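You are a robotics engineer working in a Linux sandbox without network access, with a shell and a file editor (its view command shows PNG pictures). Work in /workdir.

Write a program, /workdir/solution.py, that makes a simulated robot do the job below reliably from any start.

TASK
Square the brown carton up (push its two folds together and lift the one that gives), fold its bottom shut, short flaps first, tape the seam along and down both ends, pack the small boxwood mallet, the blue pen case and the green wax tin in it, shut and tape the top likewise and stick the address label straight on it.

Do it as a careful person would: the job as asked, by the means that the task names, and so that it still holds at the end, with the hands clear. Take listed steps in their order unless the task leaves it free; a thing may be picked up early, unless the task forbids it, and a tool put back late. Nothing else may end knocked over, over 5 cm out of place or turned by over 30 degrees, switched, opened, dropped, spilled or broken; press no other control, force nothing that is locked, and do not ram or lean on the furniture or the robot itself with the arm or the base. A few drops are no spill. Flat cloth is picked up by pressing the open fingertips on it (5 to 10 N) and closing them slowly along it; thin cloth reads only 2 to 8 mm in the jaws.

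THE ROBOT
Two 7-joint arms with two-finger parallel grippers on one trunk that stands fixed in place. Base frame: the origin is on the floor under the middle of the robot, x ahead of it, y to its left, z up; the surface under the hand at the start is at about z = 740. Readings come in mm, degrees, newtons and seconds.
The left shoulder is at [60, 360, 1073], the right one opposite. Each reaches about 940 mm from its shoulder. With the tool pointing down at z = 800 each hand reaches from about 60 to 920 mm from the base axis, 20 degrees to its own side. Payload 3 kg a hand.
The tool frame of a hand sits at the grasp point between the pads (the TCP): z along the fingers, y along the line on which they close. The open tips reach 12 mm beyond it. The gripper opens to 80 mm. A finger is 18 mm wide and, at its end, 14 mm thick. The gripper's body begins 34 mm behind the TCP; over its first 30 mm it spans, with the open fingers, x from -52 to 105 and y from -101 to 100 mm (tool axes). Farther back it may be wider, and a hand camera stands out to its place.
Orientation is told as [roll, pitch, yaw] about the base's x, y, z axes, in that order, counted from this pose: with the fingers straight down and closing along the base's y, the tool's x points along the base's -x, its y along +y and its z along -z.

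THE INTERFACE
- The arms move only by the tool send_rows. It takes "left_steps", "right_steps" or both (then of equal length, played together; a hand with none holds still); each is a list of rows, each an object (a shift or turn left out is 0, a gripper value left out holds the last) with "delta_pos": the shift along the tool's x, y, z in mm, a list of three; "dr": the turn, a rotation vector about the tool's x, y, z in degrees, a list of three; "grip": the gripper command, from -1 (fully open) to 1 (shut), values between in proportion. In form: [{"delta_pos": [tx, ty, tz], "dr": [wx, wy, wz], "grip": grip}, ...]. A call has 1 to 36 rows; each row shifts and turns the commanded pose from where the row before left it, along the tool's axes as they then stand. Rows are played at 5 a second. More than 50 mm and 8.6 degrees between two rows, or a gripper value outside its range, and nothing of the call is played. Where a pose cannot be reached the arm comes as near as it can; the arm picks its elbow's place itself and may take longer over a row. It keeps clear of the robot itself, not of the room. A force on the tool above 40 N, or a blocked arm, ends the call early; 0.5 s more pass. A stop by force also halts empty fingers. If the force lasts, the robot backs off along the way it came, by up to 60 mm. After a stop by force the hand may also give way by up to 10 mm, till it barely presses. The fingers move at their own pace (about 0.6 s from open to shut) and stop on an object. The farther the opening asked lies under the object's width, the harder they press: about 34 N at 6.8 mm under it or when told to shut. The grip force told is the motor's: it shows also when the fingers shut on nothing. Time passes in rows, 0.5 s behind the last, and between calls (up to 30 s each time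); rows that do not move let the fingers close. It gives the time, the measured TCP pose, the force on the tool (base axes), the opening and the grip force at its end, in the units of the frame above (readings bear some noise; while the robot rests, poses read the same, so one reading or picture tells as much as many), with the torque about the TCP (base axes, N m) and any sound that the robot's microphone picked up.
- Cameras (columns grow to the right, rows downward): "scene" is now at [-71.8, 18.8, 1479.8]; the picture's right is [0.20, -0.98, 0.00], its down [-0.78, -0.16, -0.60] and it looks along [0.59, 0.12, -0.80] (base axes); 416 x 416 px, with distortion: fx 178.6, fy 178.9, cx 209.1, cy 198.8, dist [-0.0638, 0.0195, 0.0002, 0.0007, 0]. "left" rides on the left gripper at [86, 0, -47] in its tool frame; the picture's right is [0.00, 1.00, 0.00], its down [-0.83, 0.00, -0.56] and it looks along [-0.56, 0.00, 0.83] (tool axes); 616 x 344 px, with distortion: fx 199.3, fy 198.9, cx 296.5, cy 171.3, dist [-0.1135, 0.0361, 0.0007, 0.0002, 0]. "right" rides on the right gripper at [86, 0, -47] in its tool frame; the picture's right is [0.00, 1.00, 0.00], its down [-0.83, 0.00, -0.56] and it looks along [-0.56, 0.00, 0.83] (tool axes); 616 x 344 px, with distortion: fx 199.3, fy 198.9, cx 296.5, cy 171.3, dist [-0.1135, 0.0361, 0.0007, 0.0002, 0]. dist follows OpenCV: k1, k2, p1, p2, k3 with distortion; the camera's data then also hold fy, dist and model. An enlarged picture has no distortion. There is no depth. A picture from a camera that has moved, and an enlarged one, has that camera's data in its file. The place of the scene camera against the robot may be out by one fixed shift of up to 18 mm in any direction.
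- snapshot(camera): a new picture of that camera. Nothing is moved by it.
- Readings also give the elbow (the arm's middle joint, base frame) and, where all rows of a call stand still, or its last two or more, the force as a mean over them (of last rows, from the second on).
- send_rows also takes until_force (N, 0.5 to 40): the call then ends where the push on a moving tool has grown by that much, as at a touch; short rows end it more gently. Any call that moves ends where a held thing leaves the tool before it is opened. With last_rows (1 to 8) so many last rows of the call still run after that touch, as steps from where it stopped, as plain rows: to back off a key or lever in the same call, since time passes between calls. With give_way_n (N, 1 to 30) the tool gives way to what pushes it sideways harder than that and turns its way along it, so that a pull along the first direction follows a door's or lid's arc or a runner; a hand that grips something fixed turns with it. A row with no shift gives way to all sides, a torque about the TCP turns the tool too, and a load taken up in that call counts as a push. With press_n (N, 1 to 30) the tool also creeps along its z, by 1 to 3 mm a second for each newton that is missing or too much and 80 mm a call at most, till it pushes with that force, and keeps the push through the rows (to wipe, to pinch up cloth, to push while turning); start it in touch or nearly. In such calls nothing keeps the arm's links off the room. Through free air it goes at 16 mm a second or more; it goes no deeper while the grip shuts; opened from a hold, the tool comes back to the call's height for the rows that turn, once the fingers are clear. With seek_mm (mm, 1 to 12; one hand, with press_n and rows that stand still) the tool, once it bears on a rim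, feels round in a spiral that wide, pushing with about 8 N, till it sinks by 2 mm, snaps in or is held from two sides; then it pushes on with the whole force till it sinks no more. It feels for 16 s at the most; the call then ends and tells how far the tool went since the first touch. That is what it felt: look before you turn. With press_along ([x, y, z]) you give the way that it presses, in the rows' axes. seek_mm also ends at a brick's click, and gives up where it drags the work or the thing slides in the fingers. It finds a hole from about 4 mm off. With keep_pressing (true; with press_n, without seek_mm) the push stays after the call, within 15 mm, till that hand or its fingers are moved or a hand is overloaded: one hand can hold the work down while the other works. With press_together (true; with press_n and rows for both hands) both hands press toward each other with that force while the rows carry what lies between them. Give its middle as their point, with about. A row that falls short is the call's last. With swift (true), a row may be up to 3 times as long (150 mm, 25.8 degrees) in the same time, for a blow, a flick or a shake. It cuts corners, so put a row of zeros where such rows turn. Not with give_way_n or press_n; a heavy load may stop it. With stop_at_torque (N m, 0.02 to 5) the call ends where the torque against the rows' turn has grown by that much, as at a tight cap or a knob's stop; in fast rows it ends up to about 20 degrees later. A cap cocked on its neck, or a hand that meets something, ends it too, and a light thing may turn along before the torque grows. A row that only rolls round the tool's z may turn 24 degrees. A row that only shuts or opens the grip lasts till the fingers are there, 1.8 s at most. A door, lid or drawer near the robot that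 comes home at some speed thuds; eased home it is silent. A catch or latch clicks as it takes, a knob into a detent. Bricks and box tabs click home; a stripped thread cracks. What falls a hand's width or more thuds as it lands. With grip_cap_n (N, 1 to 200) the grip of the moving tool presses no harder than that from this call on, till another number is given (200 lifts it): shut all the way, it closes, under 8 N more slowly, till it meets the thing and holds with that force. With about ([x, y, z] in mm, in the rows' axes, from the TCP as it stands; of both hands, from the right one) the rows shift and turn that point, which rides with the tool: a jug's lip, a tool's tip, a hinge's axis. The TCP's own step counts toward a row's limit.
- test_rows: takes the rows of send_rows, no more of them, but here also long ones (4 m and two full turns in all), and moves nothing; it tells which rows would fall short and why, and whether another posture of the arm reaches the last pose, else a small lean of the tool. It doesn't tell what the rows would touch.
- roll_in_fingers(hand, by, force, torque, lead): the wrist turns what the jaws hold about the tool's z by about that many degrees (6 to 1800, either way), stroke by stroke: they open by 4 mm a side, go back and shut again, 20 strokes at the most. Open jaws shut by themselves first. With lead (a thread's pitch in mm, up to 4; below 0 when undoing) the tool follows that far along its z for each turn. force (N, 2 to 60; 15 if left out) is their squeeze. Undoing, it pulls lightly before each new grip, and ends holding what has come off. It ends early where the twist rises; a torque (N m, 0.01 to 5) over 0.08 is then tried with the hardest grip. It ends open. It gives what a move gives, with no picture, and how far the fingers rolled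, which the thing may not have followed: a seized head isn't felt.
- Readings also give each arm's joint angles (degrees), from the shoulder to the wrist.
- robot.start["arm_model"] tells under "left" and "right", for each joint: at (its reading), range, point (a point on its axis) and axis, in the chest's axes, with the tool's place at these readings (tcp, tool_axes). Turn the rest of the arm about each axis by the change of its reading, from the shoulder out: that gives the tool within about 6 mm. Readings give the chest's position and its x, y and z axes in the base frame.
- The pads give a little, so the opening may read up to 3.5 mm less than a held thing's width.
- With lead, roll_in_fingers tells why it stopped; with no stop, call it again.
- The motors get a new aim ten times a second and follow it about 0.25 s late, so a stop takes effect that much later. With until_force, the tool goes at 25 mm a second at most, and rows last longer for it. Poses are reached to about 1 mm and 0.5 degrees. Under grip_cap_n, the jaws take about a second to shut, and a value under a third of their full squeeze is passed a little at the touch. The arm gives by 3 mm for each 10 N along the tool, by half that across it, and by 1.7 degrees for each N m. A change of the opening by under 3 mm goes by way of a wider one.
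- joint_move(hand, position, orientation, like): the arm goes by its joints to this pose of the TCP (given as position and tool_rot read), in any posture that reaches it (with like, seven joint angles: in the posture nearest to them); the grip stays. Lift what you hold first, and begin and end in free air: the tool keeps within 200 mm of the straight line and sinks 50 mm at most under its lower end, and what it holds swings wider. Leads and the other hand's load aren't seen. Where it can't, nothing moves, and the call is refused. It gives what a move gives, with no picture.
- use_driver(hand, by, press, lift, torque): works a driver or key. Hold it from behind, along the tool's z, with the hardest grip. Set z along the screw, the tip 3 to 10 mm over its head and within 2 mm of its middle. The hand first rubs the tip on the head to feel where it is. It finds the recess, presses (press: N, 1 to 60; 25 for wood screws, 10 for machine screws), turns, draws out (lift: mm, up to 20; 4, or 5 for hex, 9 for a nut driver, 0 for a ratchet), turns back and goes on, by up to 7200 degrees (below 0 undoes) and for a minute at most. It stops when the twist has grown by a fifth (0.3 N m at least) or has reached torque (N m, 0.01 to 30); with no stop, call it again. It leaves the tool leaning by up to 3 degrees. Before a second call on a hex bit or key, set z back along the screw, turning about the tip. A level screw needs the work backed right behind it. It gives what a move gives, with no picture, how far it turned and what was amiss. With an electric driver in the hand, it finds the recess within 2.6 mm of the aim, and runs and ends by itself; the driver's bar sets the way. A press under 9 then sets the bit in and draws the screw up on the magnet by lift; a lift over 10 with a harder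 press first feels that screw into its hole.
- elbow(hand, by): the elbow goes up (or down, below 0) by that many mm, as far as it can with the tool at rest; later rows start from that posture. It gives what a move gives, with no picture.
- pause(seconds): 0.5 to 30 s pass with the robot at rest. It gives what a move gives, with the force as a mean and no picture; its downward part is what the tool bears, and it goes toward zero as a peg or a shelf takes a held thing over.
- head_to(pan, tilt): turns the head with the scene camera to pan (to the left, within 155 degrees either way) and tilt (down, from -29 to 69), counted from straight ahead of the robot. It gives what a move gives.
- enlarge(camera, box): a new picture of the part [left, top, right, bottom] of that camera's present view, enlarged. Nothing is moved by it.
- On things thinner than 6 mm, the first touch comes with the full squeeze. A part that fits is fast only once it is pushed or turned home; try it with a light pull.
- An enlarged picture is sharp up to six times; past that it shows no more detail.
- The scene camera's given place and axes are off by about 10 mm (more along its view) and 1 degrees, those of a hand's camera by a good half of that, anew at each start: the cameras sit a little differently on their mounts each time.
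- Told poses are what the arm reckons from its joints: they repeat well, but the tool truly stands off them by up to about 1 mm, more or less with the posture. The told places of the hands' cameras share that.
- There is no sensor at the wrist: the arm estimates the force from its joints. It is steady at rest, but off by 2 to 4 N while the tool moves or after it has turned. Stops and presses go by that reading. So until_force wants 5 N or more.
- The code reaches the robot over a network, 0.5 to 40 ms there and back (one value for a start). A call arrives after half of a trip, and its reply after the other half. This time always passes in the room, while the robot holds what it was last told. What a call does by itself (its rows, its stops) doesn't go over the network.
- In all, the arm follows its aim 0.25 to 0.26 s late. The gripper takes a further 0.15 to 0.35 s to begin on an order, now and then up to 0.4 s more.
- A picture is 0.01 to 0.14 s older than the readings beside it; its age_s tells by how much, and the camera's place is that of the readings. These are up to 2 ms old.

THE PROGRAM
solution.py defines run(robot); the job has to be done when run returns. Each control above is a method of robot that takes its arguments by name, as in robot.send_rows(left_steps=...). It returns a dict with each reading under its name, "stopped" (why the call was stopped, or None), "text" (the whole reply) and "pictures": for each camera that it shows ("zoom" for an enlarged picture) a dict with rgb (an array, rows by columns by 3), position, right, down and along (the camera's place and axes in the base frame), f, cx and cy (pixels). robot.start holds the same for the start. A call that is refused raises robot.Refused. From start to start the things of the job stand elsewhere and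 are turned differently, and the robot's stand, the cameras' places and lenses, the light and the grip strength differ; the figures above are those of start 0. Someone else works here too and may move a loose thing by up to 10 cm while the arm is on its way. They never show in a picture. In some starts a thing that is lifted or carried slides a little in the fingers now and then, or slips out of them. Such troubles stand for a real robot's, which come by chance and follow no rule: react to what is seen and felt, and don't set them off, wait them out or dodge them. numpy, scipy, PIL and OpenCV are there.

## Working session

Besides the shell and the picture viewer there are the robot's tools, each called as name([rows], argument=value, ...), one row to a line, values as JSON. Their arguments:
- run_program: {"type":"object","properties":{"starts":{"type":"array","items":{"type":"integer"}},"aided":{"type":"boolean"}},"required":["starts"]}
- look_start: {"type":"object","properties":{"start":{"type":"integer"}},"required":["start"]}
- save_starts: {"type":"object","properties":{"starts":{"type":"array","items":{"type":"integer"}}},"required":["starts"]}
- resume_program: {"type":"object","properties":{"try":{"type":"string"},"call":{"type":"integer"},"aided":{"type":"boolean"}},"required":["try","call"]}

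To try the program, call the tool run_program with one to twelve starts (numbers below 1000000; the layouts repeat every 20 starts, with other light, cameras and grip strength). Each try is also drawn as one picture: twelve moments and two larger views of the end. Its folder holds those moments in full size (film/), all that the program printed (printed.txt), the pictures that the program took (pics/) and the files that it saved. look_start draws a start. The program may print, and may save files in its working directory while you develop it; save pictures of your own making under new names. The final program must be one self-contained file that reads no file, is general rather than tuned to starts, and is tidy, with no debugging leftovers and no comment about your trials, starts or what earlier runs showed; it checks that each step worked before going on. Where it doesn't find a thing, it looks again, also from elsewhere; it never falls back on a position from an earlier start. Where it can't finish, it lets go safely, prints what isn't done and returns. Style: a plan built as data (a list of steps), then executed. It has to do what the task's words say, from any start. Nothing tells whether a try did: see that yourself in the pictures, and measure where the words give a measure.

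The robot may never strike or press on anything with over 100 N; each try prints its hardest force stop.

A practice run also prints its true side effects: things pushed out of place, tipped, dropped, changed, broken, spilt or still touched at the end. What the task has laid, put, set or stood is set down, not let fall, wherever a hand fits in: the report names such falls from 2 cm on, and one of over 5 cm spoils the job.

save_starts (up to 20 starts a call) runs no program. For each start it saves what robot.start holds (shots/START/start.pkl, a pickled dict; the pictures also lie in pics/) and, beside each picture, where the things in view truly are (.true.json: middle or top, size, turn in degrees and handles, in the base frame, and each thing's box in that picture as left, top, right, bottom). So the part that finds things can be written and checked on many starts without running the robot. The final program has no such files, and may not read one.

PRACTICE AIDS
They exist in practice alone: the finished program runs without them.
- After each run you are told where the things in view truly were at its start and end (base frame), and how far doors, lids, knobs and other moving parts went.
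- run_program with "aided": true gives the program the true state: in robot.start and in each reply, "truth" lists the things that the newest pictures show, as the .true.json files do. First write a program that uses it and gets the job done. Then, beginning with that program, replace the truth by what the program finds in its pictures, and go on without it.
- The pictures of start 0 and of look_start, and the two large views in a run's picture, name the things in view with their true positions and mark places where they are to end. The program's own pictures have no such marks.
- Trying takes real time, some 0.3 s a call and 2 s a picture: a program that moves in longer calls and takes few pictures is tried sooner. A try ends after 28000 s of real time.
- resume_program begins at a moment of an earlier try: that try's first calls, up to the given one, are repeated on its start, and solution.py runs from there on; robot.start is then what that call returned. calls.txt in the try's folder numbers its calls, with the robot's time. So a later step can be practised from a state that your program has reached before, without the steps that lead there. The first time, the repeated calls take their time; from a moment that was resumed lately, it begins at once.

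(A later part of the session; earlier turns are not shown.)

run_program(starts=[0,6,8,9], aided=true)

```text
start 0: the program ran to its end; ended at 108 s after 66 calls; force stops 1, the hardest at 45 N; side effects: order box right is still touched; order box left is still touched; picture: runs/055_start0/film.png
truly, at the start (base frame, mm): brown carton middle [410.0, -5.0, 742.0], turned -90.0 degrees; small boxwood mallet middle [299.0, 252.0, 765.0], turned 0.0 degrees; brown carton inside top [365.0, -5.0, 828.0], turned -90.0 degrees; blue pen case middle [463.0, 255.0, 752.0], turned -88.0 degrees; green wax tin middle [385.0, 210.0, 752.0], turned -90.0 degrees; address label middle [570.0, 235.0, 815.0], turned -90.0 degrees; brown carton left wall middle [410.0, 30.0, 749.0], turned to 2.0 degrees (shut 90.0, open 0.0); brown carton left bottom flap middle [320.0, 30.0, 749.0], turned to 0.0 degrees (shut 90.0, open 0.0); brown carton left top flap middle [500.0, 30.0, 749.0], turned to 0.0 degrees (shut 90.0, open 0.0); brown carton front bottom flap middle [316.0, -5.0, 742.0], turned to 0.0 degrees (shut 90.0, open 0.0); brown carton front top flap middle [504.0, -5.0, 742.0], turned to 0.0 degrees (shut 90.0, open 0.0); brown carton back wall middle [410.0, -175.0, 752.0], turned to 178.0 degrees (shut 90.0, open 0.0); label feeder middle [596.0, 235.0, 777.0], turned -90.0 degrees; brown carton back bottom flap middle [316.0, -175.0, 752.0], turned to 0.0 degrees (shut 90.0, open 0.0); brown carton back top flap middle [504.0, -175.0, 752.0], turned to 0.0 degrees (shut 90.0, open 0.0)
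truly, at the end (base frame, mm): brown carton middle [471.0, -58.0, 742.0], turned -90.0 degrees; small boxwood mallet middle [299.0, 252.0, 765.0], turned 0.0 degrees; brown carton inside top [426.0, -58.0, 829.0], turned -90.0 degrees; blue pen case middle [462.0, 312.0, 752.0], turned -88.0 degrees; green wax tin middle [385.0, 210.0, 752.0], turned -90.0 degrees; address label middle [570.0, 235.0, 815.0], turned -90.0 degrees; brown carton left wall middle [470.0, 58.0, 829.0], turned to 86.0 degrees (shut 90.0, open 0.0); brown carton right wall middle [471.0, -186.0, 828.0], turned to 86.0 degrees (shut 90.0, open 0.0); brown carton left top flap middle [560.0, 58.0, 829.0], turned to 0.0 degrees (shut 90.0, open 0.0); brown carton left bottom flap middle [381.0, 58.0, 829.0], turned to 0.0 degrees (shut 90.0, open 0.0); brown carton right top flap middle [560.0, -186.0, 828.0], turned to 0.0 degrees (shut 90.0, open 0.0); brown carton right bottom flap middle [381.0, -186.0, 828.0], turned to -0.0 degrees (shut 90.0, open 0.0); brown carton back wall middle [471.0, -70.0, 915.0], turned to 94.0 degrees (shut 90.0, open 0.0); brown carton back top flap middle [564.0, -70.0, 915.0], turned to 0.0 degrees (shut 90.0, open 0.0); brown carton back bottom flap middle [377.0, -70.0, 915.0], turned to 0.0 degrees (shut 90.0, open 0.0); label feeder middle [596.0, 235.0, 777.0], turned -90.0 degrees
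truly, parts that move: brown carton left wall turns from 90 (shut) to 0 (open) degrees: 2 at the start, 2 to 86 on the way, 86 at the end; brown carton left bottom flap turns from 90 (shut) to 0 (open) degrees: 0 at the start, 0 to 0 on the way, 0 at the end; brown carton left top flap turns from 90 (shut) to 0 (open) degrees: 0 at the start, 0 to 0 on the way, 0 at the end; brown carton front bottom flap turns from 90 (shut) to 0 (open) degrees: 0 at the start, 0 to 0.3 on the way, 0.3 at the end; brown carton front top flap turns from 90 (shut) to 0 (open) degrees: 0 at the start, 0 to 0.1 on the way, 0.1 at the end; brown carton back wall turns from 90 (shut) to 0 (open) degrees: 178 at the start, 94 to 178 on the way, 94 at the end; brown carton back bottom flap turns from 90 (shut) to 0 (open) degrees: 0 at the start, 0 to 0 on the way, 0 at the end; brown carton back top flap turns from 90 (shut) to 0 (open) degrees: 0 at the start, 0 to 0 on the way, 0 at the end

start 6: the program ran to its end; ended at 69 s after 49 calls; force stops 0; side effects: none; picture: runs/055_start6/film.png
truly, at the start (base frame, mm): brown carton middle [533.0, -31.0, 742.0], turned -25.0 degrees; small boxwood mallet middle [385.0, 246.0, 765.0], turned 5.0 degrees; brown carton inside top [514.0, -72.0, 828.0], turned -25.0 degrees; blue pen case middle [628.0, 242.0, 752.0], turned -80.0 degrees; green wax tin middle [520.0, 198.0, 752.0], turned -81.0 degrees; address label middle [738.0, 172.0, 815.0], turned -108.0 degrees; brown carton left top flap middle [539.0, 65.0, 749.0], turned to 0.0 degrees (shut 90.0, open 0.0); brown carton front top flap middle [573.0, 54.0, 742.0], turned to 0.0 degrees (shut 90.0, open 0.0); label feeder middle [763.0, 164.0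, 777.0], turned -108.0 degrees; brown carton left bottom flap middle [463.0, -98.0, 749.0], turned to 0.0 degrees (shut 90.0, open 0.0); brown carton front bottom flap middle [493.0, -116.0, 742.0], turned to 0.0 degrees (shut 90.0, open 0.0); brown carton back bottom flap middle [647.0, -188.0, 752.0], turned to 0.0 degrees (shut 90.0, open 0.0); brown carton left wall middle [501.0, -16.0, 749.0], turned to 2.0 degrees (shut 90.0, open 0.0); brown carton back wall middle [687.0, -103.0, 752.0], turned to 178.0 degrees (shut 90.0, open 0.0); brown carton back top flap middle [727.0, -18.0, 752.0], turned to 0.0 degrees (shut 90.0, open 0.0); blue tape gun middle [611.0, -395.0, 769.0], turned 7.0 degrees
truly, at the end (base frame, mm): brown carton middle [533.0, -31.0, 742.0], turned -25.0 degrees; small boxwood mallet middle [385.0, 246.0, 765.0], turned 5.0 degrees; brown carton inside top [514.0, -72.0, 828.0], turned -25.0 degrees; blue pen case middle [640.0, 284.0, 752.0], turned -79.0 degrees; green wax tin middle [591.0, 174.0, 752.0], turned -82.0 degrees; address label middle [738.0, 172.0, 815.0], turned -108.0 degrees; brown carton back wall middle [687.0, -103.0, 752.0], turned to 178.0 degrees (shut 90.0, open 0.0); brown carton left wall middle [501.0, -16.0, 749.0], turned to 2.0 degrees (shut 90.0, open 0.0); brown carton back bottom flap middle [647.0, -188.0, 752.0], turned to 0.0 degrees (shut 90.0, open 0.0); brown carton left top flap middle [539.0, 65.0, 749.0], turned to 0.0 degrees (shut 90.0, open 0.0); brown carton front top flap middle [573.0, 54.0, 742.0], turned to 0.0 degrees (shut 90.0, open 0.0); brown carton back top flap middle [727.0, -18.0, 752.0], turned to 0.0 degrees (shut 90.0, open 0.0); brown carton left bottom flap middle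 [463.0, -98.0, 749.0], turned to 0.0 degrees (shut 90.0, open 0.0); brown carton front bottom flap middle [493.0, -116.0, 742.0], turned to 0.0 degrees (shut 90.0, open 0.0); blue tape gun middle [611.0, -395.0, 769.0], turned 7.0 degrees; leaflet middle [921.0, -327.0, 873.0], turned -88.0 degrees
truly, parts that move: brown carton left top flap turns from 90 (shut) to 0 (open) degrees: 0 at the start, 0 to 0 on the way, 0 at the end; brown carton front top flap turns from 90 (shut) to 0 (open) degrees: 0 at the start, 0 to 0 on the way, 0 at the end; brown carton left bottom flap turns from 90 (shut) to 0 (open) degrees: 0 at the start, 0 to 0 on the way, 0 at the end; brown carton front bottom flap turns from 90 (shut) to 0 (open) degrees: 0 at the start, 0 to 0 on the way, 0 at the end; brown carton back bottom flap turns from 90 (shut) to 0 (open) degrees: 0 at the start, 0 to 0 on the way, 0 at the end; brown carton left wall turns from 90 (shut) to 0 (open) degrees: 2 at the start, 2 to 2 on the way, 2 at the end; brown carton back wall turns from 90 (shut) to 0 (open) degrees: 178 at the start, 178 to 178 on the way, 178 at the end; brown carton back top flap turns from 90 (shut) to 0 (open) degrees: 0 at the start, 0 to 0 on the way, 0 at the end

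start 8: the program ran to its end; ended at 270 s after 107 calls; force stops 0; side effects: none; picture: runs/055_start8/film.png
truly, at the start (base frame, mm): small boxwood mallet middle [289.0, 274.0, 765.0], turned -11.0 degrees; brown carton inside top [406.0, 73.0, 828.0], turned -114.0 degrees; blue pen case middle [469.0, 288.0, 752.0], turned -85.0 degrees; green wax tin middle [395.0, 316.0, 752.0], turned 95.0 degrees; address label middle [612.0, 317.0, 815.0], turned -120.0 degrees; brown carton back wall middle [378.0, -100.0, 752.0], turned to 178.0 degrees (shut 90.0, open 0.0); brown carton back top flap middle [464.0, -138.0, 752.0], turned to 0.0 degrees (shut 90.0, open 0.0); brown carton back bottom flap middle [292.0, -62.0, 752.0], turned to 0.0 degrees (shut 90.0, open 0.0); brown carton left wall middle [461.0, 87.0, 749.0], turned to 2.0 degrees (shut 90.0, open 0.0); brown carton front top flap middle [533.0, 17.0, 742.0], turned to 0.0 degrees (shut 90.0, open 0.0); brown carton front bottom flap middle [361.0, 93.0, 742.0], turned to 0.0 degrees (shut 90.0, open 0.0); brown carton left top flap middle [543.0, 51.0, 749.0], turned to 0.0 degrees (shut 90.0, open 0.0); brown carton left bottom flap middle [379.0, 124.0, 749.0], turned to 0.0 degrees (shut 90.0, open 0.0); label feeder middle [635.0, 304.0, 777.0], turned -120.0 degrees
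truly, at the end (base frame, mm): brown carton middle [469.0, 148.0, 876.0], turned -180.0 degrees; small boxwood mallet middle [289.0, 274.0, 765.0], turned -11.0 degrees; brown carton inside top [469.0, 61.0, 921.0], turned -180.0 degrees; blue pen case middle [483.0, 368.0, 752.0], turned -69.0 degrees; green wax tin middle [395.0, 316.0, 752.0], turned 95.0 degrees; address label middle [612.0, 317.0, 815.0], turned -120.0 degrees; brown carton front bottom flap middle [469.0, 115.0, 956.0], turned to 48.7 degrees (shut 90.0, open 0.0); brown carton right bottom flap middle [389.0, 61.0, 925.0], turned to 87.4 degrees (shut 90.0, open 0.0); blue tape gun middle [423.0, -347.0, 769.0], turned 25.0 degrees; brown carton left bottom flap middle [547.0, 61.0, 925.0], turned to 87.5 degrees (shut 90.0, open 0.0); brown carton back bottom flap middle [468.0, 6.0, 956.0], turned to 47.7 degrees (shut 90.0, open 0.0); brown carton right wall middle [346.0, 61.0, 876.0], turned to 89.6 degrees (shut 90.0, open 0.0); brown carton front top flap middle [469.0, 148.0, 783.0], turned to 0.5 degrees (shut 90.0, open 0.0); label feeder middle [635.0, 304.0, 777.0], turned -120.0 degrees; brown carton back wall middle [468.0, -26.0, 876.0], turned to 90.4 degrees (shut 90.0, open 0.0); brown carton left wall middle [590.0, 61.0, 876.0], turned to 89.6 degrees (shut 90.0, open 0.0)
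truly, parts that move: brown carton back wall turns from 90 (shut) to 0 (open) degrees: 178 at the start, 45 to 178 on the way, 90.4 at the end; brown carton back top flap turns from 90 (shut) to 0 (open) degrees: 0 at the start, -0.7 to 1 on the way, 0.4 at the end; brown carton back bottom flap turns from 90 (shut) to 0 (open) degrees: 0 at the start, -49.9 to 88.2 on the way, 47.7 at the end; brown carton left wall turns from 90 (shut) to 0 (open) degrees: 2 at the start, 2 to 135 on the way, 89.6 at the end; brown carton front top flap turns from 90 (shut) to 0 (open) degrees: 0 at the start, -0.2 to 1.2 on the way, 0.5 at the end; brown carton front bottom flap turns from 90 (shut) to 0 (open) degrees: 0 at the start, -50.1 to 89.2 on the way, 48.7 at the end; brown carton left top flap turns from 90 (shut) to 0 (open) degrees: 0 at the start, 0 to 0 on the way, -0 at the end; brown carton left bottom flap turns from 90 (shut) to 0 (open) degrees: 0 at the start, 0 to 107.5 on the way, 87.5 at the end

start 9: the program ran to its end; ended at 142 s after 87 calls; force stops 1, the hardest at 44 N; side effects: order box right is still touched; order box left is still touched; picture: runs/055_start9/film.png
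truly, at the start (base frame, mm): brown carton middle [556.0, -30.0, 742.0], turned -75.0 degrees; small boxwood mallet middle [493.0, 267.0, 765.0], turned 9.0 degrees; brown carton inside top [513.0, -42.0, 828.0], turned -75.0 degrees; blue pen case middle [651.0, 303.0, 752.0], turned -86.0 degrees; green wax tin middle [608.0, 169.0, 752.0], turned 84.0 degrees; address label middle [751.0, 279.0, 815.0], turned -61.0 degrees; brown carton left bottom flap middle [460.0, -20.0, 749.0], turned to 0.0 degrees (shut 90.0, open 0.0); brown carton front bottom flap middle [465.0, -55.0, 742.0], turned to 0.0 degrees (shut 90.0, open 0.0); brown carton left wall middle [547.0, 4.0, 749.0], turned to 2.0 degrees (shut 90.0, open 0.0); brown carton back bottom flap middle [510.0, -219.0, 752.0], turned to 0.0 degrees (shut 90.0, open 0.0); brown carton back wall middle [600.0, -194.0, 752.0], turned to 178.0 degrees (shut 90.0, open 0.0); brown carton left top flap middle [633.0, 27.0, 749.0], turned to 0.0 degrees (shut 90.0, open 0.0); brown carton front top flap middle [646.0, -6.0, 742.0], turned to 0.0 degrees (shut 90.0, open 0.0); brown carton back top flap middle [691.0, -170.0, 752.0], turned to 0.0 degrees (shut 90.0, open 0.0)
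truly, at the end (base frame, mm): brown carton middle [548.0, -38.0, 742.0], turned -90.0 degrees; small boxwood mallet middle [493.0, 267.0, 765.0], turned 9.0 degrees; brown carton inside top [503.0, -38.0, 828.0], turned -90.0 degrees; blue pen case middle [625.0, 392.0, 752.0], turned -73.0 degrees; green wax tin middle [589.0, 270.0, 752.0], turned 84.0 degrees; address label middle [751.0, 279.0, 815.0], turned -61.0 degrees; brown carton left wall middle [549.0, 77.0, 829.0], turned to 85.8 degrees (shut 90.0, open 0.0); brown carton right wall middle [547.0, -166.0, 828.0], turned to 85.8 degrees (shut 90.0, open 0.0); brown carton left top flap middle [639.0, 77.0, 829.0], turned to 0.0 degrees (shut 90.0, open 0.0); brown carton left bottom flap middle [459.0, 78.0, 829.0], turned to 0.0 degrees (shut 90.0, open 0.0); brown carton right top flap middle [637.0, -167.0, 828.0], turned to 0.0 degrees (shut 90.0, open 0.0); brown carton right bottom flap middle [457.0, -166.0, 828.0], turned to 0.0 degrees (shut 90.0, open 0.0); brown carton back wall middle [548.0, -51.0, 915.0], turned to 94.2 degrees (shut 90.0, open 0.0); brown carton back top flap middle [642.0, -51.0, 915.0], turned to 0.0 degrees (shut 90.0, open 0.0); brown carton back bottom flap middle [454.0, -50.0, 915.0], turned to 0.0 degrees (shut 90.0, open 0.0); brown carton front top flap middle [642.0, -39.0, 742.0], turned to 0.2 degrees (shut 90.0, open 0.0)
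truly, parts that move: brown carton left bottom flap turns from 90 (shut) to 0 (open) degrees: 0 at the start, 0 to 0 on the way, 0 at the end; brown carton front bottom flap turns from 90 (shut) to 0 (open) degrees: 0 at the start, 0 to 0.1 on the way, 0.1 at the end; brown carton left wall turns from 90 (shut) to 0 (open) degrees: 2 at the start, 2 to 85.8 on the way, 85.8 at the end; brown carton back bottom flap turns from 90 (shut) to 0 (open) degrees: 0 at the start, 0 to 0 on the way, 0 at the end; brown carton back wall turns from 90 (shut) to 0 (open) degrees: 178 at the start, 94.2 to 178 on the way, 94.2 at the end; brown carton left top flap turns from 90 (shut) to 0 (open) degrees: 0 at the start, 0 to 0 on the way, 0 at the end; brown carton front top flap turns from 90 (shut) to 0 (open) degrees: 0 at the start, 0 to 0.2 on the way, 0.2 at the end; brown carton back top flap turns from 90 (shut) to 0 (open) degrees: 0 at the start, 0 to 0 on the way, 0 at the end
```

```bash
cd /workdir; dev/sum 055; dev/sum 055 'tube|seen box'
```

```text
0: 66 overbend t108 l[472,110,788] F[2,1,-2] g59 r[472,-203,906] F[-1,-2,4] g60 C[470,-58,742]y-90t0 lw:86 stopped in row 25 (right hand): the force on the tool passed its limit at 45 N (the readings are from after the stop); the com
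0: FAIL square the carton up Failed('stopped in row 25 (right hand): the force on the tool passed its limit at 45 N (the readings are from after the stop); the commanded pose is now the measured one') ['square_up:1266', 'overbend:898
6: 49 hover t69 l[518,1,917] F[0,0,-1] g30 r[683,-121,910] F[-1,-3,2] g30
6: FAIL slide the flat carton to where there is room Failed('the left hand fell 34 mm short') ['slide_carton:1253', 'slide_flat:879', 'hover:668', 'move:259']
8: ok t270
9: 87 overbend t142 l[551,130,787] F[1,5,2] g60 r[554,-183,907] F[1,0,4] g64 C[548,-38,742]y-90t0 lw:86 stopped in row 25 (right hand): the force on the tool passed its limit at 44 N (the readings are from after the stop); the comman
9: FAIL square the carton up Failed('stopped in row 25 (right hand): the force on the tool passed its limit at 44 N (the readings are from after the stop); the commanded pose is now the measured one') ['square_up:1266', 'overbend:898
8: tube (398,-108,0) 94 0.9
8: seen box (469,57,0) 0.85 moved [-0.8,-2.9,0.1] err [-2.8,-2.3,0.1]
8: seen box (468,55,-1) 0.72 moved [-1.2,-1.8,-0.6] err [-3.0,-2.0,-0.5]
8: seen box (470,55,0) 0.80 moved [2.3,0.0,1.0] err [-0.3,-2.0,-0.5]
```

```bash
cd /workdir && wc -l src/*.py dev/* 2>/dev/null | tail -40 && cat src/a_core.py
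```

```text
    287 src/a_core.py
     65 src/b1_room.py
    262 src/b2_see.py
    220 src/c1_skills.py
     96 src/c2_square.py
     87 src/d_pack.py
     58 src/e_label.py
    109 src/f_room.py
    162 src/g_job.py
      0 dev/bak_1
     21 dev/bundle.py
     88 dev/dbg.py
     35 dev/fake.py
      8 dev/gunlog.py
     62 dev/kin.py
      2 dev/last
     13 dev/layouts.py
    118 dev/lib0.py
     14 dev/links.py
      7 dev/mk
     16 dev/montage.py
     76 dev/old_square.txt
      2 dev/out
     27 dev/plot.py
     10 dev/sum
      0 dev/things.json
     37 dev/views.py
     34 dev/vis.py
   1916 total
"""Squares a flat carton up, tapes its bottom, packs it, tapes its top and labels it.

Lengths are in mm, angles in degrees, forces in N. Heights in a Place count from the table.
"""
from collections import namedtuple

import cv2
import numpy as np
from scipy import ndimage, optimize, signal
from scipy.spatial.transform import Rotation

# ---------------------------------------------------------------- geometry

X, Y, Z = np.eye(3)
TABLE = 740.0
HANDS = ("left", "right")
SIDE = {"left": 1, "right": -1}
ELBOW_ROOM = 385.0   # a wall runs along the robot's left side
FINGERS_DOWN = np.diag([-1.0, 1.0, -1.0])


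class Failed(Exception):
    """A step did not work."""


def vec(*values):
    return np.array(values, float)


def unit(v):
    return np.asarray(v, float) / np.linalg.norm(v)


def sin(angle):
    return np.sin(np.radians(angle))


def cos(angle):
    return np.cos(np.radians(angle))


def heading(v):
    return np.degrees(np.arctan2(v[1], v[0]))


def wrap(angle, period=360):
    return (angle + period / 2) % period - period / 2


def rot(axis, angle):
    return Rotation.from_rotvec(unit(axis) * np.radians(angle)).as_matrix()


def turn_between(a, b):
    """The rotation vector that takes axes a to axes b, in a's own axes."""
    return Rotation.from_matrix(a.T @ b).as_rotvec(degrees=True)


def tool_axes(camera_side, lean=0.0):
    """Fingers down, hand camera toward camera_side, the wrist leaning that way by lean."""
    upright = np.column_stack([camera_side, np.cross(camera_side, Z), -Z])
    return rot(np.cross(Z, camera_side), lean) @ upright


class Pose(namedtuple("Pose", "p R gap", defaults=(None,))):
    """Place and axes of a tool, with the opening of its fingers (None: as it is)."""

    def plus(self, shift):
        return self._replace(p=self.p + shift)

    def with_gap(self, gap):
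        return self._replace(gap=gap)

    def toward(self, other, share):
        turn = Rotation.from_rotvec(share * turn_between(self.R, other.R), degrees=True)
        return Pose(self.p + share * (other.p - self.p), self.R @ turn.as_matrix(), other.gap)


class Place:
    """A level frame on the table. Calling it takes a Pose in it to the base frame."""

    def __init__(self, x, y, yaw=0.0):
        self.x, self.y, self.yaw = float(x), float(y), float(yaw)
        self.p, self.R = vec(x, y, TABLE), rot(Z, yaw)

    def __call__(self, pose):
        return Pose(self.at(pose.p), self.R @ pose.R, pose.gap)

    def at(self, points):
        return self.p + np.asarray(points, float) @ self.R.T

    def moved(self, x=0.0, y=0.0, yaw=0.0):
        return Place(*self.at((x, y, 0))[:2], self.yaw + yaw)

    def inside(self, pose):
        return Pose((pose.p - self.p) @ self.R, self.R.T @ pose.R, pose.gap)

    def toward(self, other, share):
        return Place(*(self.p + share * (other.p - self.p))[:2], self.yaw + share * wrap(other.yaw - self.yaw))


# ---------------------------------------------------------------- the arms

class ArmModel:
    """Kinematics of one arm, used to ask for postures with the elbow up."""

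    def __init__(self, model, chest, chest_axes):
        self.at, self.range = np.array(model["at"]), np.array(model["range"])
        self.points = chest + np.array(model["point"]) @ chest_axes
        self.axes = np.array(model["axis"]) @ chest_axes
        self.tcp = chest + np.array(model["tcp"]) @ chest_axes
        self.tool = (np.array(model["tool_axes"]) @ chest_axes).T

    def forward(self, joints):
        """The tool's pose, the Jacobian (metres and radians) and the elbow at these joint angles."""
        R, t, lines = np.eye(3), np.zeros(3), []
        for point, axis, angle in zip(self.points, self.axes, joints - self.at):
            lines.append((R @ point + t, R @ axis))
            turn = rot(axis, angle)
            R, t = R @ turn, t + R @ (point - turn @ point)
        tcp = R @ self.tcp + t
        jacobian = np.array([np.r_[np.cross(a, tcp - p) / 1000, a] for p, a in lines]).T
        return Pose(tcp, R @ self.tool), jacobian, lines[3][0]

    def nearer(self, joints, goal, keep_twist=False):
        """One step of the joints toward goal, the least that will do, as the arm takes it."""
        now, jacobian, _ = self.forward(joints)
        if keep_twist:
            jacobian[:, 2] = 0
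        error = np.r_[(goal.p - now.p) / 1000, np.radians(now.R @ turn_between(now.R, goal.R))]
        return joints + np.degrees(jacobian.T @ np.linalg.solve(jacobian @ jacobian.T + 1e-4 * np.eye(6), error))

    def posture(self, goal, twist=0, roll=0):
        """Joint angles for goal with that twist of the upper arm (0: elbow up) and about that roll of the forearm."""
        joints = vec(-heading(goal.p - self.points[0]) - twist, 10, twist, 130, roll, 55, -45)
        begin = self.forward(joints)[0]
        for share in np.minimum(np.arange(1, 17) / 12, 1):
            joints = self.nearer(joints, begin.toward(goal, share), keep_twist=True)
        middle = self.range.mean(axis=1)
        return middle + wrap(joints - middle)

    def least_twist(self, goal):
        """The least twist of the upper arm that keeps the elbow well away from the wall."""
        twists = (0, 20, -20, 40, -40)
        return next((twist for twist in twists if self.forward(self.posture(goal, twist))[2][1] < ELBOW_ROOM - 15), 0)

    def margin(self, joints, way):
        """How far the arm, led from joints along way, stays from its limits, a straight wrist and the wall."""
        least = np.inf
        for pose in way:
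            joints = self.nearer(self.nearer(joints, pose), pose)
            reached, _, elbow = self.forward(joints)
            limits = [*(joints - self.range[:, 0]), *(self.range[:, 1] - joints), abs(joints[5]), ELBOW_ROOM - elbow[1]]
            least = min(least, min(limits) - np.linalg.norm(reached.p - pose.p))
        return least

    def best_posture(self, way):
        """The margin and the joint angles of the best posture to begin way in."""
        postures = [self.posture(way[0], twist, roll) for twist in (0, -30, 30, -55, 55) for roll in (0, -130, 130)]
        return max(((self.margin(joints, way), joints) for joints in postures), key=lambda entry: entry[0])

    def span(self, pose):
        """The level distance from the shoulder to the wrist."""
        return np.linalg.norm((pose.p - 207 * pose.R[:, 2] - self.points[1])[:2])

    def outward(self, pose):
        """The pose, shifted away from the shoulder if the elbow cannot fold that far."""
        x, y, z = pose.p - 207 * pose.R[:, 2] - self.points[1]
        lacking = np.sqrt(max(335 ** 2 - z ** 2, 0)) - np.hypot(x, y)
        return pose.plus(max(lacking, 0) * unit((x, y, 0)))


class Arms:
    """Moves the hands through poses of the base frame and keeps the last readings."""

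    def __init__(self, robot):
        self.robot, self.now, self.heard = robot, robot.start, []
        self.aim = {hand: self.pose(hand) for hand in HANDS}
        chest = np.array(self.now["chest position"]), np.array(self.now["chest axes"])
        self.model = {hand: ArmModel(robot.start["arm_model"][hand], *chest) for hand in HANDS}

    def pose(self, hand):
        turn = Rotation.from_euler("xyz", self.now[hand + "_tool_rot"], degrees=True)
        return Pose(vec(*self.now[hand + "_position"]), turn.as_matrix() @ FINGERS_DOWN)

    def force(self, hand):
        return vec(*self.now[hand + "_wrist_force"])

    def gap(self, hand):
        return self.now[hand + "_finger_gap"]

    def call(self, name, **arguments):
        reply = getattr(self.robot, name)(**arguments)
        if "left_position" in reply:
            self.now = reply
        for line in reply["text"].splitlines():
            if line.startswith("heard:"):
                self.heard += [sound.strip() for sound in line[6:].split(",")]
        return reply

    def wait(self, seconds):
        self.call("pause", seconds=seconds)

    def try_move(self, left=None, right=None, step=40.0, turn=8.0, dwell=0, **options):
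        """Takes each hand through its pose or list of poses. Returns why it stopped early, or None."""
        ways = {hand: [self.aim[hand]] + ([way] if isinstance(way, Pose) else list(way))
                for hand, way in zip(HANDS, (left, right)) if way is not None}
        rows = []
        for i in range(1, len(next(iter(ways.values())))):
            legs = {hand: way[i - 1:i + 1] for hand, way in ways.items()}
            count = 1 + int(max(max(np.linalg.norm(b.p - a.p) / step, np.linalg.norm(turn_between(a.R, b.R)) / turn)
                                for a, b in legs.values()) - 1e-6)
            rows += [{hand: a.toward(b, k / count) for hand, (a, b) in legs.items()} for k in range(1, count + 1)]
        rows += rows[-1:] * dwell
        while rows:
            count = self._rows_with_elbow_in(rows[:36])
            if count == 0:
                model, aim = self.model["left"], self.aim["left"]
                self.swing("left", aim, model.posture(aim, model.least_twist(rows[-1]["left"]) or model.least_twist(aim)))
                count = self._rows_with_elbow_in(rows[:36])
            stopped = self._send(rows[:count], options) if count else "the left elbow has no room"
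            if stopped:
                return stopped
            rows = rows[count:]
        return None

    def _rows_with_elbow_in(self, rows):
        """How many rows can be played before the left elbow swings out toward the wall."""
        model, joints = self.model["left"], vec(*self.now["left_joint angles"])
        limit = max(ELBOW_ROOM, model.forward(joints)[2][1] + 3)
        for count, row in enumerate(rows if "left" in rows[0] else ()):
            joints = model.nearer(model.nearer(joints, row["left"]), row["left"])
            if model.forward(joints)[2][1] > limit:
                return count
        return len(rows)

    def _send(self, rows, options):
        steps = {hand: [] for hand in rows[0]}
        for row in rows:
            for hand, pose in row.items():
                last, self.aim[hand] = self.aim[hand], pose.with_gap(None)
                steps[hand].append({"delta_pos": (last.R.T @ (pose.p - last.p)).tolist(),
                                    "dr": turn_between(last.R, pose.R).tolist()})
                if pose.gap is not None:
                    steps[hand][-1]["grip"] = float(np.clip(1 - pose.gap / 40, -1, 1))
        stopped = self.call("send_rows", **{hand + "_steps": s for hand, s in steps.items()}, **options)["stopped"]
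        for hand in HANDS:
            miss = np.linalg.norm(self.pose(hand).p - self.aim[hand].p)
            short = hand in steps and miss > 4 + 0.5 * np.linalg.norm(self.force(hand))
            if stopped or short:
                self.aim[hand] = self.pose(hand)
            if short and not stopped:
                return f"the {hand} hand fell {miss:.0f} mm short"
        return stopped

    def move(self, left=None, right=None, **options):
        stopped = self.try_move(left, right, **options)
        if stopped:
            raise Failed(stopped)

    def go(self, hand, way, **options):
        self.move(**{hand: way}, **options)

    def shift(self, hand, by, **options):
        self.go(hand, self.aim[hand].plus(by), **options)

    def grip(self, hand, gap):
        self.go(hand, self.aim[hand].with_gap(gap))

    def swing(self, hand, goal, like=None):
        """Goes to goal by the joints, through free air. Returns whether the arm could."""
        angles = Rotation.from_matrix(goal.R @ FINGERS_DOWN).as_euler("xyz", degrees=True)
        like = self.model[hand].posture(goal, self.model[hand].least_twist(goal)) if like is None else like
        try:
            stopped = self.call("joint_move", hand=hand, position=goal.p.tolist(), orientation=angles.tolist(),
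                                like=like.tolist())["stopped"]
        except self.robot.Refused:
            return False
        self.aim[hand] = self.pose(hand)
        if stopped:
            raise Failed(stopped)
        return True

    def set_elbow(self, hand, twist=0):
        twist = twist or self.model[hand].least_twist(self.aim[hand])
        if abs(self.now[hand + "_joint angles"][2] - twist) > (8 if twist else 25):
            self.swing(hand, self.aim[hand], self.model[hand].posture(self.aim[hand], twist))
```

```bash
cd /workdir && cat src/b1_room.py src/c2_square.py src/g_job.py
```

```text
# ---------------------------------------------------------------- shapes and free room

LEAFLET_LEAN = 27.0
HEAD = vec(-70, 0, 1480)

# A block is (x, y, half length, half width, corner radius, height) in its thing's Place.
SHAPES = {
    "pen case": [(0, 0, 75, 20, 0, 24)],
    "tin": [(0, 0, 28, 28, 28, 24)],
    "mallet": [(-52, 0, 46, 27, 8, 54), (45, 0, 53, 14, 5, 42)],    # x toward the handle
    "feeder": [(26, 0, 59, 60, 0, 76), (0, 0, 57, 38, 0, 76)],      # from the label's middle, x away from its free end
    "gun": [(-88, -17, 66, 11, 0, 46), (35, 10, 53, 53, 53, 60), (70, -40, 84, 23, 0, 60)],
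    "leaflet": [(98 + x / 2, 0, 98 - x / 2, 212, 0, 1.97 * (x + 17)) for x in range(0, 120, 17)],   # from its foot
    "table": [(0, 515, 2000, 500, 0, 2000), (1200, 0, 500, 2000, 0, 2000)],   # from its near left corner: the walls
    "flat carton": [(0, 0, 137, 206, 0, 13)],
    "open carton": [(0, 0, 124, 89, 0, 190), (0, 0, 122, 155, 0, 165)],
}


def lattice(xs, ys, zs, pitch=15):
    axes = [np.linspace(a, b, 2 + int(abs(b - a) / pitch)) for a, b in (xs, ys, zs)]
    return np.stack(np.meshgrid(*axes), -1).reshape(-1, 3)


HAND = np.vstack([lattice((-20, 20), (-102, 102), (-34, -40)), lattice((-30, 30), (-102, 102), (-60, -95), 25),
                  lattice((-52, -30), (-16, 16), (-44, -82), 25), lattice((75, 110), (-22, 22), (-50, -85), 25),
                  lattice((-45, 45), (-45, 45), (-110, -260), 40)])
FLAT = lattice((-137, 137), (-206, 206), (5, 5), 20)[::2]
STANDING = lattice((-124, 124), (-89, 89), (5, 5), 20)[::2]


def hand_points(pose):
    finger = lattice((-10, 10), (pose.gap / 2, pose.gap / 2 + 15), (12, -34))
    return pose.p + np.vstack([HAND, finger, finger * (1, -1, 1)]) @ pose.R.T


def hands_at(*poses):
    return np.vstack([hand_points(pose) for pose in poses])


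def outline(name, place):
    """Points all over a thing, at a low height."""
    points = []
    for x, y, a, b, radius, _ in SHAPES[name]:
        a, b = a - 0.2 * radius, b - 0.2 * radius
        points.append(lattice((x - a, x + a), (y - b, y + b), (5, 5))[::2])
    return place.at(np.vstack(points))


def clearance(points, things):
    """The least distance from the points to the things, a dict of Places; below 0 inside one."""
    least = np.inf
    for name, place in things.items():
        local = (points - place.p) @ place.R
        for x, y, a, b, radius, height in SHAPES[name]:
            over = np.abs(local[:, :2] - (x, y)) - (a - radius, b - radius)
            beside = np.linalg.norm(np.maximum(over, 0), axis=1) + np.minimum(over.max(axis=1), 0) - radius
            least = min(least, np.maximum(beside, local[:, 2] - height).min())
    return least


def without(things, *names):
    return {name: place for name, place in things.items() if name not in names}


# ---------------------------------------------------------------- squaring the carton up

# The flat carton's Place: its middle, x away from the bottom flaps. The right fold is the one that gives.
LEFT_FOLD, LONG_WALL, SHORT_WALL, TUBE = 205.0, 240.0, 170.0, 272.0
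CARRY_ANGLE, OVERBEND = 38.0, 135.0


def tube_corners(angle):
    """The corners of the lying carton with its short walls raised by angle."""
    lower = cuboid((-TUBE / 2, TUBE / 2), (LEFT_FOLD + 2, LEFT_FOLD - LONG_WALL - 2), (0,))
    return np.vstack([lower, lower + vec(0, -SHORT_WALL * cos(angle), SHORT_WALL * sin(angle) + CARD)])


def at_left_fold(angle, off=0.0):
    """The left hand backs off as the wall comes up, to keep its body clear of it."""
    up = np.interp(angle, [56, 72], [0, 32])
    back = max(0, *(43 - (height + up) * cos(angle) / sin(angle) for height in (56, 94)))
    beside = np.interp(angle, [4, 12, 30, 45, 60, 85, 94], [0, 6, 9, 10, 14, 11, 10])
    return Pose(vec(0, LEFT_FOLD + beside + back + off, 13.5 + np.interp(angle, [12, 30], [0, 2]) + up), tool_axes(Y), 60)


def at_right_fold(angle, off=0.0):
    """The right fingers lift their fold, which then nests between them and the palm to be pushed over."""
    fold = vec(0, LEFT_FOLD - LONG_WALL - SHORT_WALL * cos(angle), 2 + SHORT_WALL * sin(angle))
    tilt = rot(X, -np.interp(angle, [92, 117], [0, 25]))
    normal = rot(X, 90 - max(angle, 90)) @ -Y
    beside = np.interp(angle, [4, 12, 30], [-8.5, -3, 2]) + off - min(normal @ tilt @ vec(0, 9, z) for z in (-12, 34))
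    palm = min((tilt @ vec(0, y, z))[2] for y, z in ((10, 34), (20, 35), (52, 44)))
    z = np.interp(angle, [8, 20, 80, 91, 97, 108, 115], [39.5, 38.7, 38.7, 5, 1.5, 0, 1.7]) + (off if angle > 80 else 0) - palm
    y = (beside - normal[2] * z) / normal[1] + np.interp(angle, [97, 135], [0, 10])
    return Pose(fold + vec(0, y, z), tilt @ tool_axes(-Y), 60)


def at_fold(hand, angle, off=0.0):
    return (at_left_fold if hand == "left" else at_right_fold)(angle, off)


def slide_flat(arms, way):
    """Presses the fingertips of both hands on the flat carton and leads it through the Places of way."""
    def on(hand, flat, height):
        return flat(Pose(vec(0, 95 * SIDE[hand], 12 + height), tool_axes(SIDE[hand] * Y), 30))

    hover(arms, 160, **{hand: on(hand, way[0], 0) for hand in HANDS})
    arms.move(*(on(hand, way[0], 40) for hand in HANDS))
    heights = {hand: 9 + feel(arms, hand, on(hand, way[0], 9), 4) for hand in HANDS}
    arms.move(*([on(hand, flat, heights[hand]) for flat in way] for hand in HANDS), step=10)
    arms.move(*(on(hand, way[-1], 100) for hand in HANDS))


def open_flat(arms, flat, lying):
    """Pushes the folds together, lifts the right one and carries the half-open carton to lying."""
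    hover(arms, 110, **{hand: flat(at_fold(hand, 2.2, 17)) for hand in HANDS})
    both(arms, flat, lambda hand: [at_fold(hand, 2.2, 17).plus(20 * Z)], step=25)
    both(arms, flat, lambda hand: [at_fold(hand, 2.2, 17)], step=7, dwell=1)
    both(arms, flat, lambda hand: [at_fold(hand, 2.2)], step=2, dwell=1)
    both(arms, flat, lambda hand: [at_fold(hand, a) for a in (2.5, 3, 3.5, 4, 5, 6, 7, 8, 10, 12, *sweep(14, CARRY_ANGLE, 3))])
    arms.move(*([flat.toward(lying, share)(at_fold(hand, CARRY_ANGLE)) for share in sweep(0, 1, 0.2)] for hand in HANDS), step=8)


def overbend(arms, lying, angle):
    """Raises the walls from angle to well past square, so that they spring back to square."""
    both(arms, lying, lambda hand: [at_fold(hand, a) for a in (*sweep(angle, 77, 3), *sweep(80, 94, 1))], dwell=2)
    arms.go("left", [lying(at_left_fold(94, off)).plus(up * Z) for off, up in ((6, 0), (10, 60), (60, 160), (160, 220))])
    arms.go("right", [lying(at_right_fold(a)) for a in sweep(96, OVERBEND, 1.5)], dwell=2)
    arms.wait(22)
    arms.go("right", [lying(at_right_fold(a, np.interp(a, [100, 135], [7, 0]))) for a in sweep(133, 94, 3)])
    arms.go("right", [lying(at_right_fold(94, 7).plus(vec(0, y, z))) for y, z in ((-20, 5), (-40, 10), (-50, 80))], step=15)


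def stood_up(lying):
    return lying.moved(21, LEFT_FOLD - LONG_WALL / 2, 90)


def stand_up(arms, lying, angle, way):
    """Hooks the upper bottom flap, tips the carton on its far end and carries it through the Places of way."""
    height = SHORT_WALL * sin(angle) + 2

    def at(tip, under=0.0, gap=None):
        R = rot(Y, max(tip, 45) - 90) @ tool_axes(-Y)
        flap = vec(TUBE / 2, LEFT_FOLD - LONG_WALL / 2 - SHORT_WALL * cos(angle), 0) + rot(Y, tip) @ vec(10 - TUBE, 0, height)
        drawn_back = vec(np.interp(tip, [45, 90], [0, -202]), 0, np.interp(tip, [45, 55], [0, 10]))
        return lying(Pose(flap + drawn_back - under * R[:, 1], R, gap))

    before = at(0, 40, 80).plus(vec(-30, 0, -15))
    hover(arms, 260, right=before.plus(-20 * X))
    arms.go("right", before.plus(vec(-20, 0, 20)))
    arms.go("right", [before, before.plus(25 * X)], step=12)
    arms.go("right", [at(a, np.interp(a, [10, 45], [40, 6]), np.interp(a, [10, 45], [80, 12])) for a in sweep(0, 45, 3)])
    arms.go("right", at(45, 0, 0), dwell=3)
    arms.go("right", [at(a) for a in sweep(48, 90, 3)])
    arms.go("right", [box(Pose(vec(0, -SHORT_WALL / 2, TUBE), tool_axes(-X))) for box in way], step=12, turn=5)
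    arms.shift("right", -7 * Z, step=3)
    arms.grip("right", 30)
    arms.shift("right", 60 * Z)


# ---------------------------------------------------------------- the job

def carton_look(rim, long_angle, short_angle):
    """The standing carton with its upper flaps folded inward by those angles."""
    def flap(out, half, across, height, angle):
        return np.array([half * out + height * Z + way * np.cross(Z, out) + reach * (Z * cos(angle) - out * sin(angle))
                         for way in (-across, across) for reach in (0, FLAP)])

    parts = [cuboid((-124, 124), (-89, 89), (0, rim + 1.5))]
    for side in (1, -1):
        parts += [flap(side * Y, 88, 120, rim, long_angle), flap(side * X, 123, 85, rim - SHORT_DROP, short_angle)]
    return Look("taped card", 180, (0, 0, rim), parts)


class Job:
    """What is known of the table, and the steps of the work."""

    def __init__(self, robot):
        self.arms, self.things = Arms(robot), {}

    def look_around(self):
        park(self.arms)
        self.eye = Eye(self.arms)
        calibrate(self.arms, self.eye)
        park(self.arms)
        view = self.eye.overview()
        self.things = {**survey(view, LOOKS, {}), "table": table_corner(view)}
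        for name in LOOKS:
            self.locate(name)
        self.spots = choose_spots(self.arms, self.things)
        log('  spots',*self.spots[:3])

    def locate(self, name):
        place, share = self.eye.follow(LOOKS[name], self.things[name])
        seen(self.arms,name,place,share,self.things[name])
        if share > 0.6:
            self.things[name] = place
        return self.things[name]

    def find_box(self, rim, long_angle, short_angle):
        look = carton_look(rim, long_angle, short_angle)
        box, share = self.eye.follow(look, self.box)
        seen(self.arms,'box',box,share,self.box)
        self.box = box
        return box

    def make_room(self):
        for name in reversed(ITEMS):
            for _ in range(3):
                if is_ready(self.arms, name, self.things, self.spots):
                    break
                skill, pose, goal = plan_shift(self.arms, name, self.things, self.spots)
                log('  shift',name,skill.__name__,self.things[name],goal)
                hover(self.arms, 220, left=way_in(self.arms, pose)[0])
                place = self.things[name]
                self.locate(name)
                skill(self.arms, pose, place, goal)
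                self.things[name] = goal
                park(self.arms, ["left"])
                self.locate(name)

    def slide_carton(self):
        for _ in range(3):
            flat = self.locate("flat carton")
            if apart(flat, self.spots.flat) < 10:
                break
            slide_flat(self.arms, best_way(FLAT, flat, self.spots.flat, without(self.things, "flat carton")))
            self.things["flat carton"] = self.spots.flat
            park(self.arms)

    def find_tube(self):
        view = self.eye.look(self.spots.lying.at(tube_corners(90)))
        guess = self.spots.lying
        (x, y, yaw, angle), share = view.fit_outline("taped card", lambda v: [Place(*v[:3]).at(tube_corners(v[3]))], (guess.x, guess.y + 10, 0, 92))
        log('  tube',Place(x,y,yaw),round(angle),round(share,2))
        return Place(x, y, yaw), angle

    def square_up(self):
        open_flat(self.arms, self.things.pop("flat carton"), self.spots.lying)
        overbend(self.arms, self.spots.lying, CARRY_ANGLE)
        park(self.arms)

    def stand_carton_up(self):
        lying, angle = self.find_tube()
        stand_up(self.arms, lying, angle, best_way(STANDING, stood_up(lying), self.spots.work, self.things))
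        self.box = self.spots.work
        park(self.arms)

    def spread(self, rim):
        spread_long_flaps(self.arms, self.find_box(rim, 0, 0), rim)
        park(self.arms)

    def shut(self, rim):
        fold_short_flaps(self.arms, self.find_box(rim, -50, 0), rim)
        park(self.arms)
        fold_long_flaps(self.arms, self.find_box(rim, -50, 66), rim)
        park(self.arms)

    def tape(self, rim):
        box = self.find_box(rim, 45, 66)
        hover(self.arms, 300, right=self.locate("gun")(GUN_GRIP).with_gap(52))
        gun = self.locate("gun")
        take_gun(self.arms, gun)
        run_tape(self.arms, box, rim)
        put_gun_back(self.arms, gun)
        park(self.arms)
        self.find_box(rim, 90, 90)

    def turn_upright(self):
        turn_over(self.arms, self.box, self.spots.work)
        self.box = self.spots.work
        park(self.arms)

    def pack(self, name):
        box = self.find_box(RIM_UPRIGHT, -50, 0)
        self.locate(name)
        hold = best_hold(self.arms, name, {**self.things, "open carton": box}, 2)
        hover(self.arms, 260, left=way_in(self.arms, hold)[0])
        self.locate(name)
        take(self.arms, hold)
        self.arms.go("left", way_in(self.arms, hold.with_gap(0))[::-1], step=25)
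        del self.things[name]
        lay_in(self.arms, name, box)
        park(self.arms, ["left"])

    def label(self):
        grasp = take_label(self.arms, self.locate("feeder"), self.box)
        lay_label(self.arms, self.box, grasp)
        park(self.arms, ["left"])
        press_label(self.arms, self.box)
        park(self.arms)
        self.find_box(RIM_UPRIGHT, 90, 90)


PLAN = [
    ("find the things", Job.look_around),
    ("make room", Job.make_room),
    ("slide the flat carton to where there is room", Job.slide_carton),
    ("square the carton up", Job.square_up),
    ("stand the carton on its top", Job.stand_carton_up),
    ("spread the long bottom flaps", Job.spread, RIM_UPSIDE_DOWN),
    ("fold the bottom shut", Job.shut, RIM_UPSIDE_DOWN),
    ("tape the bottom", Job.tape, RIM_UPSIDE_DOWN),
    ("turn the carton upright", Job.turn_upright),
    ("spread the long top flaps", Job.spread, RIM_UPRIGHT),
    *((f"pack the {name}", Job.pack, name) for name in ITEMS),
    ("fold the top shut", Job.shut, RIM_UPRIGHT),
    ("tape the top", Job.tape, RIM_UPRIGHT),
    ("stick the label on", Job.label),
]


def run(robot):
    job = Job(robot)
    for title, step, *arguments in PLAN:
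        log('==',title)
        try:
            step(job, *arguments)
        except Exception as e:
            import traceback; log('FAIL',title,repr(e)[:200],[f'{f.name}:{f.lineno}' for f in traceback.extract_tb(e.__traceback__)[1:]]); return
```

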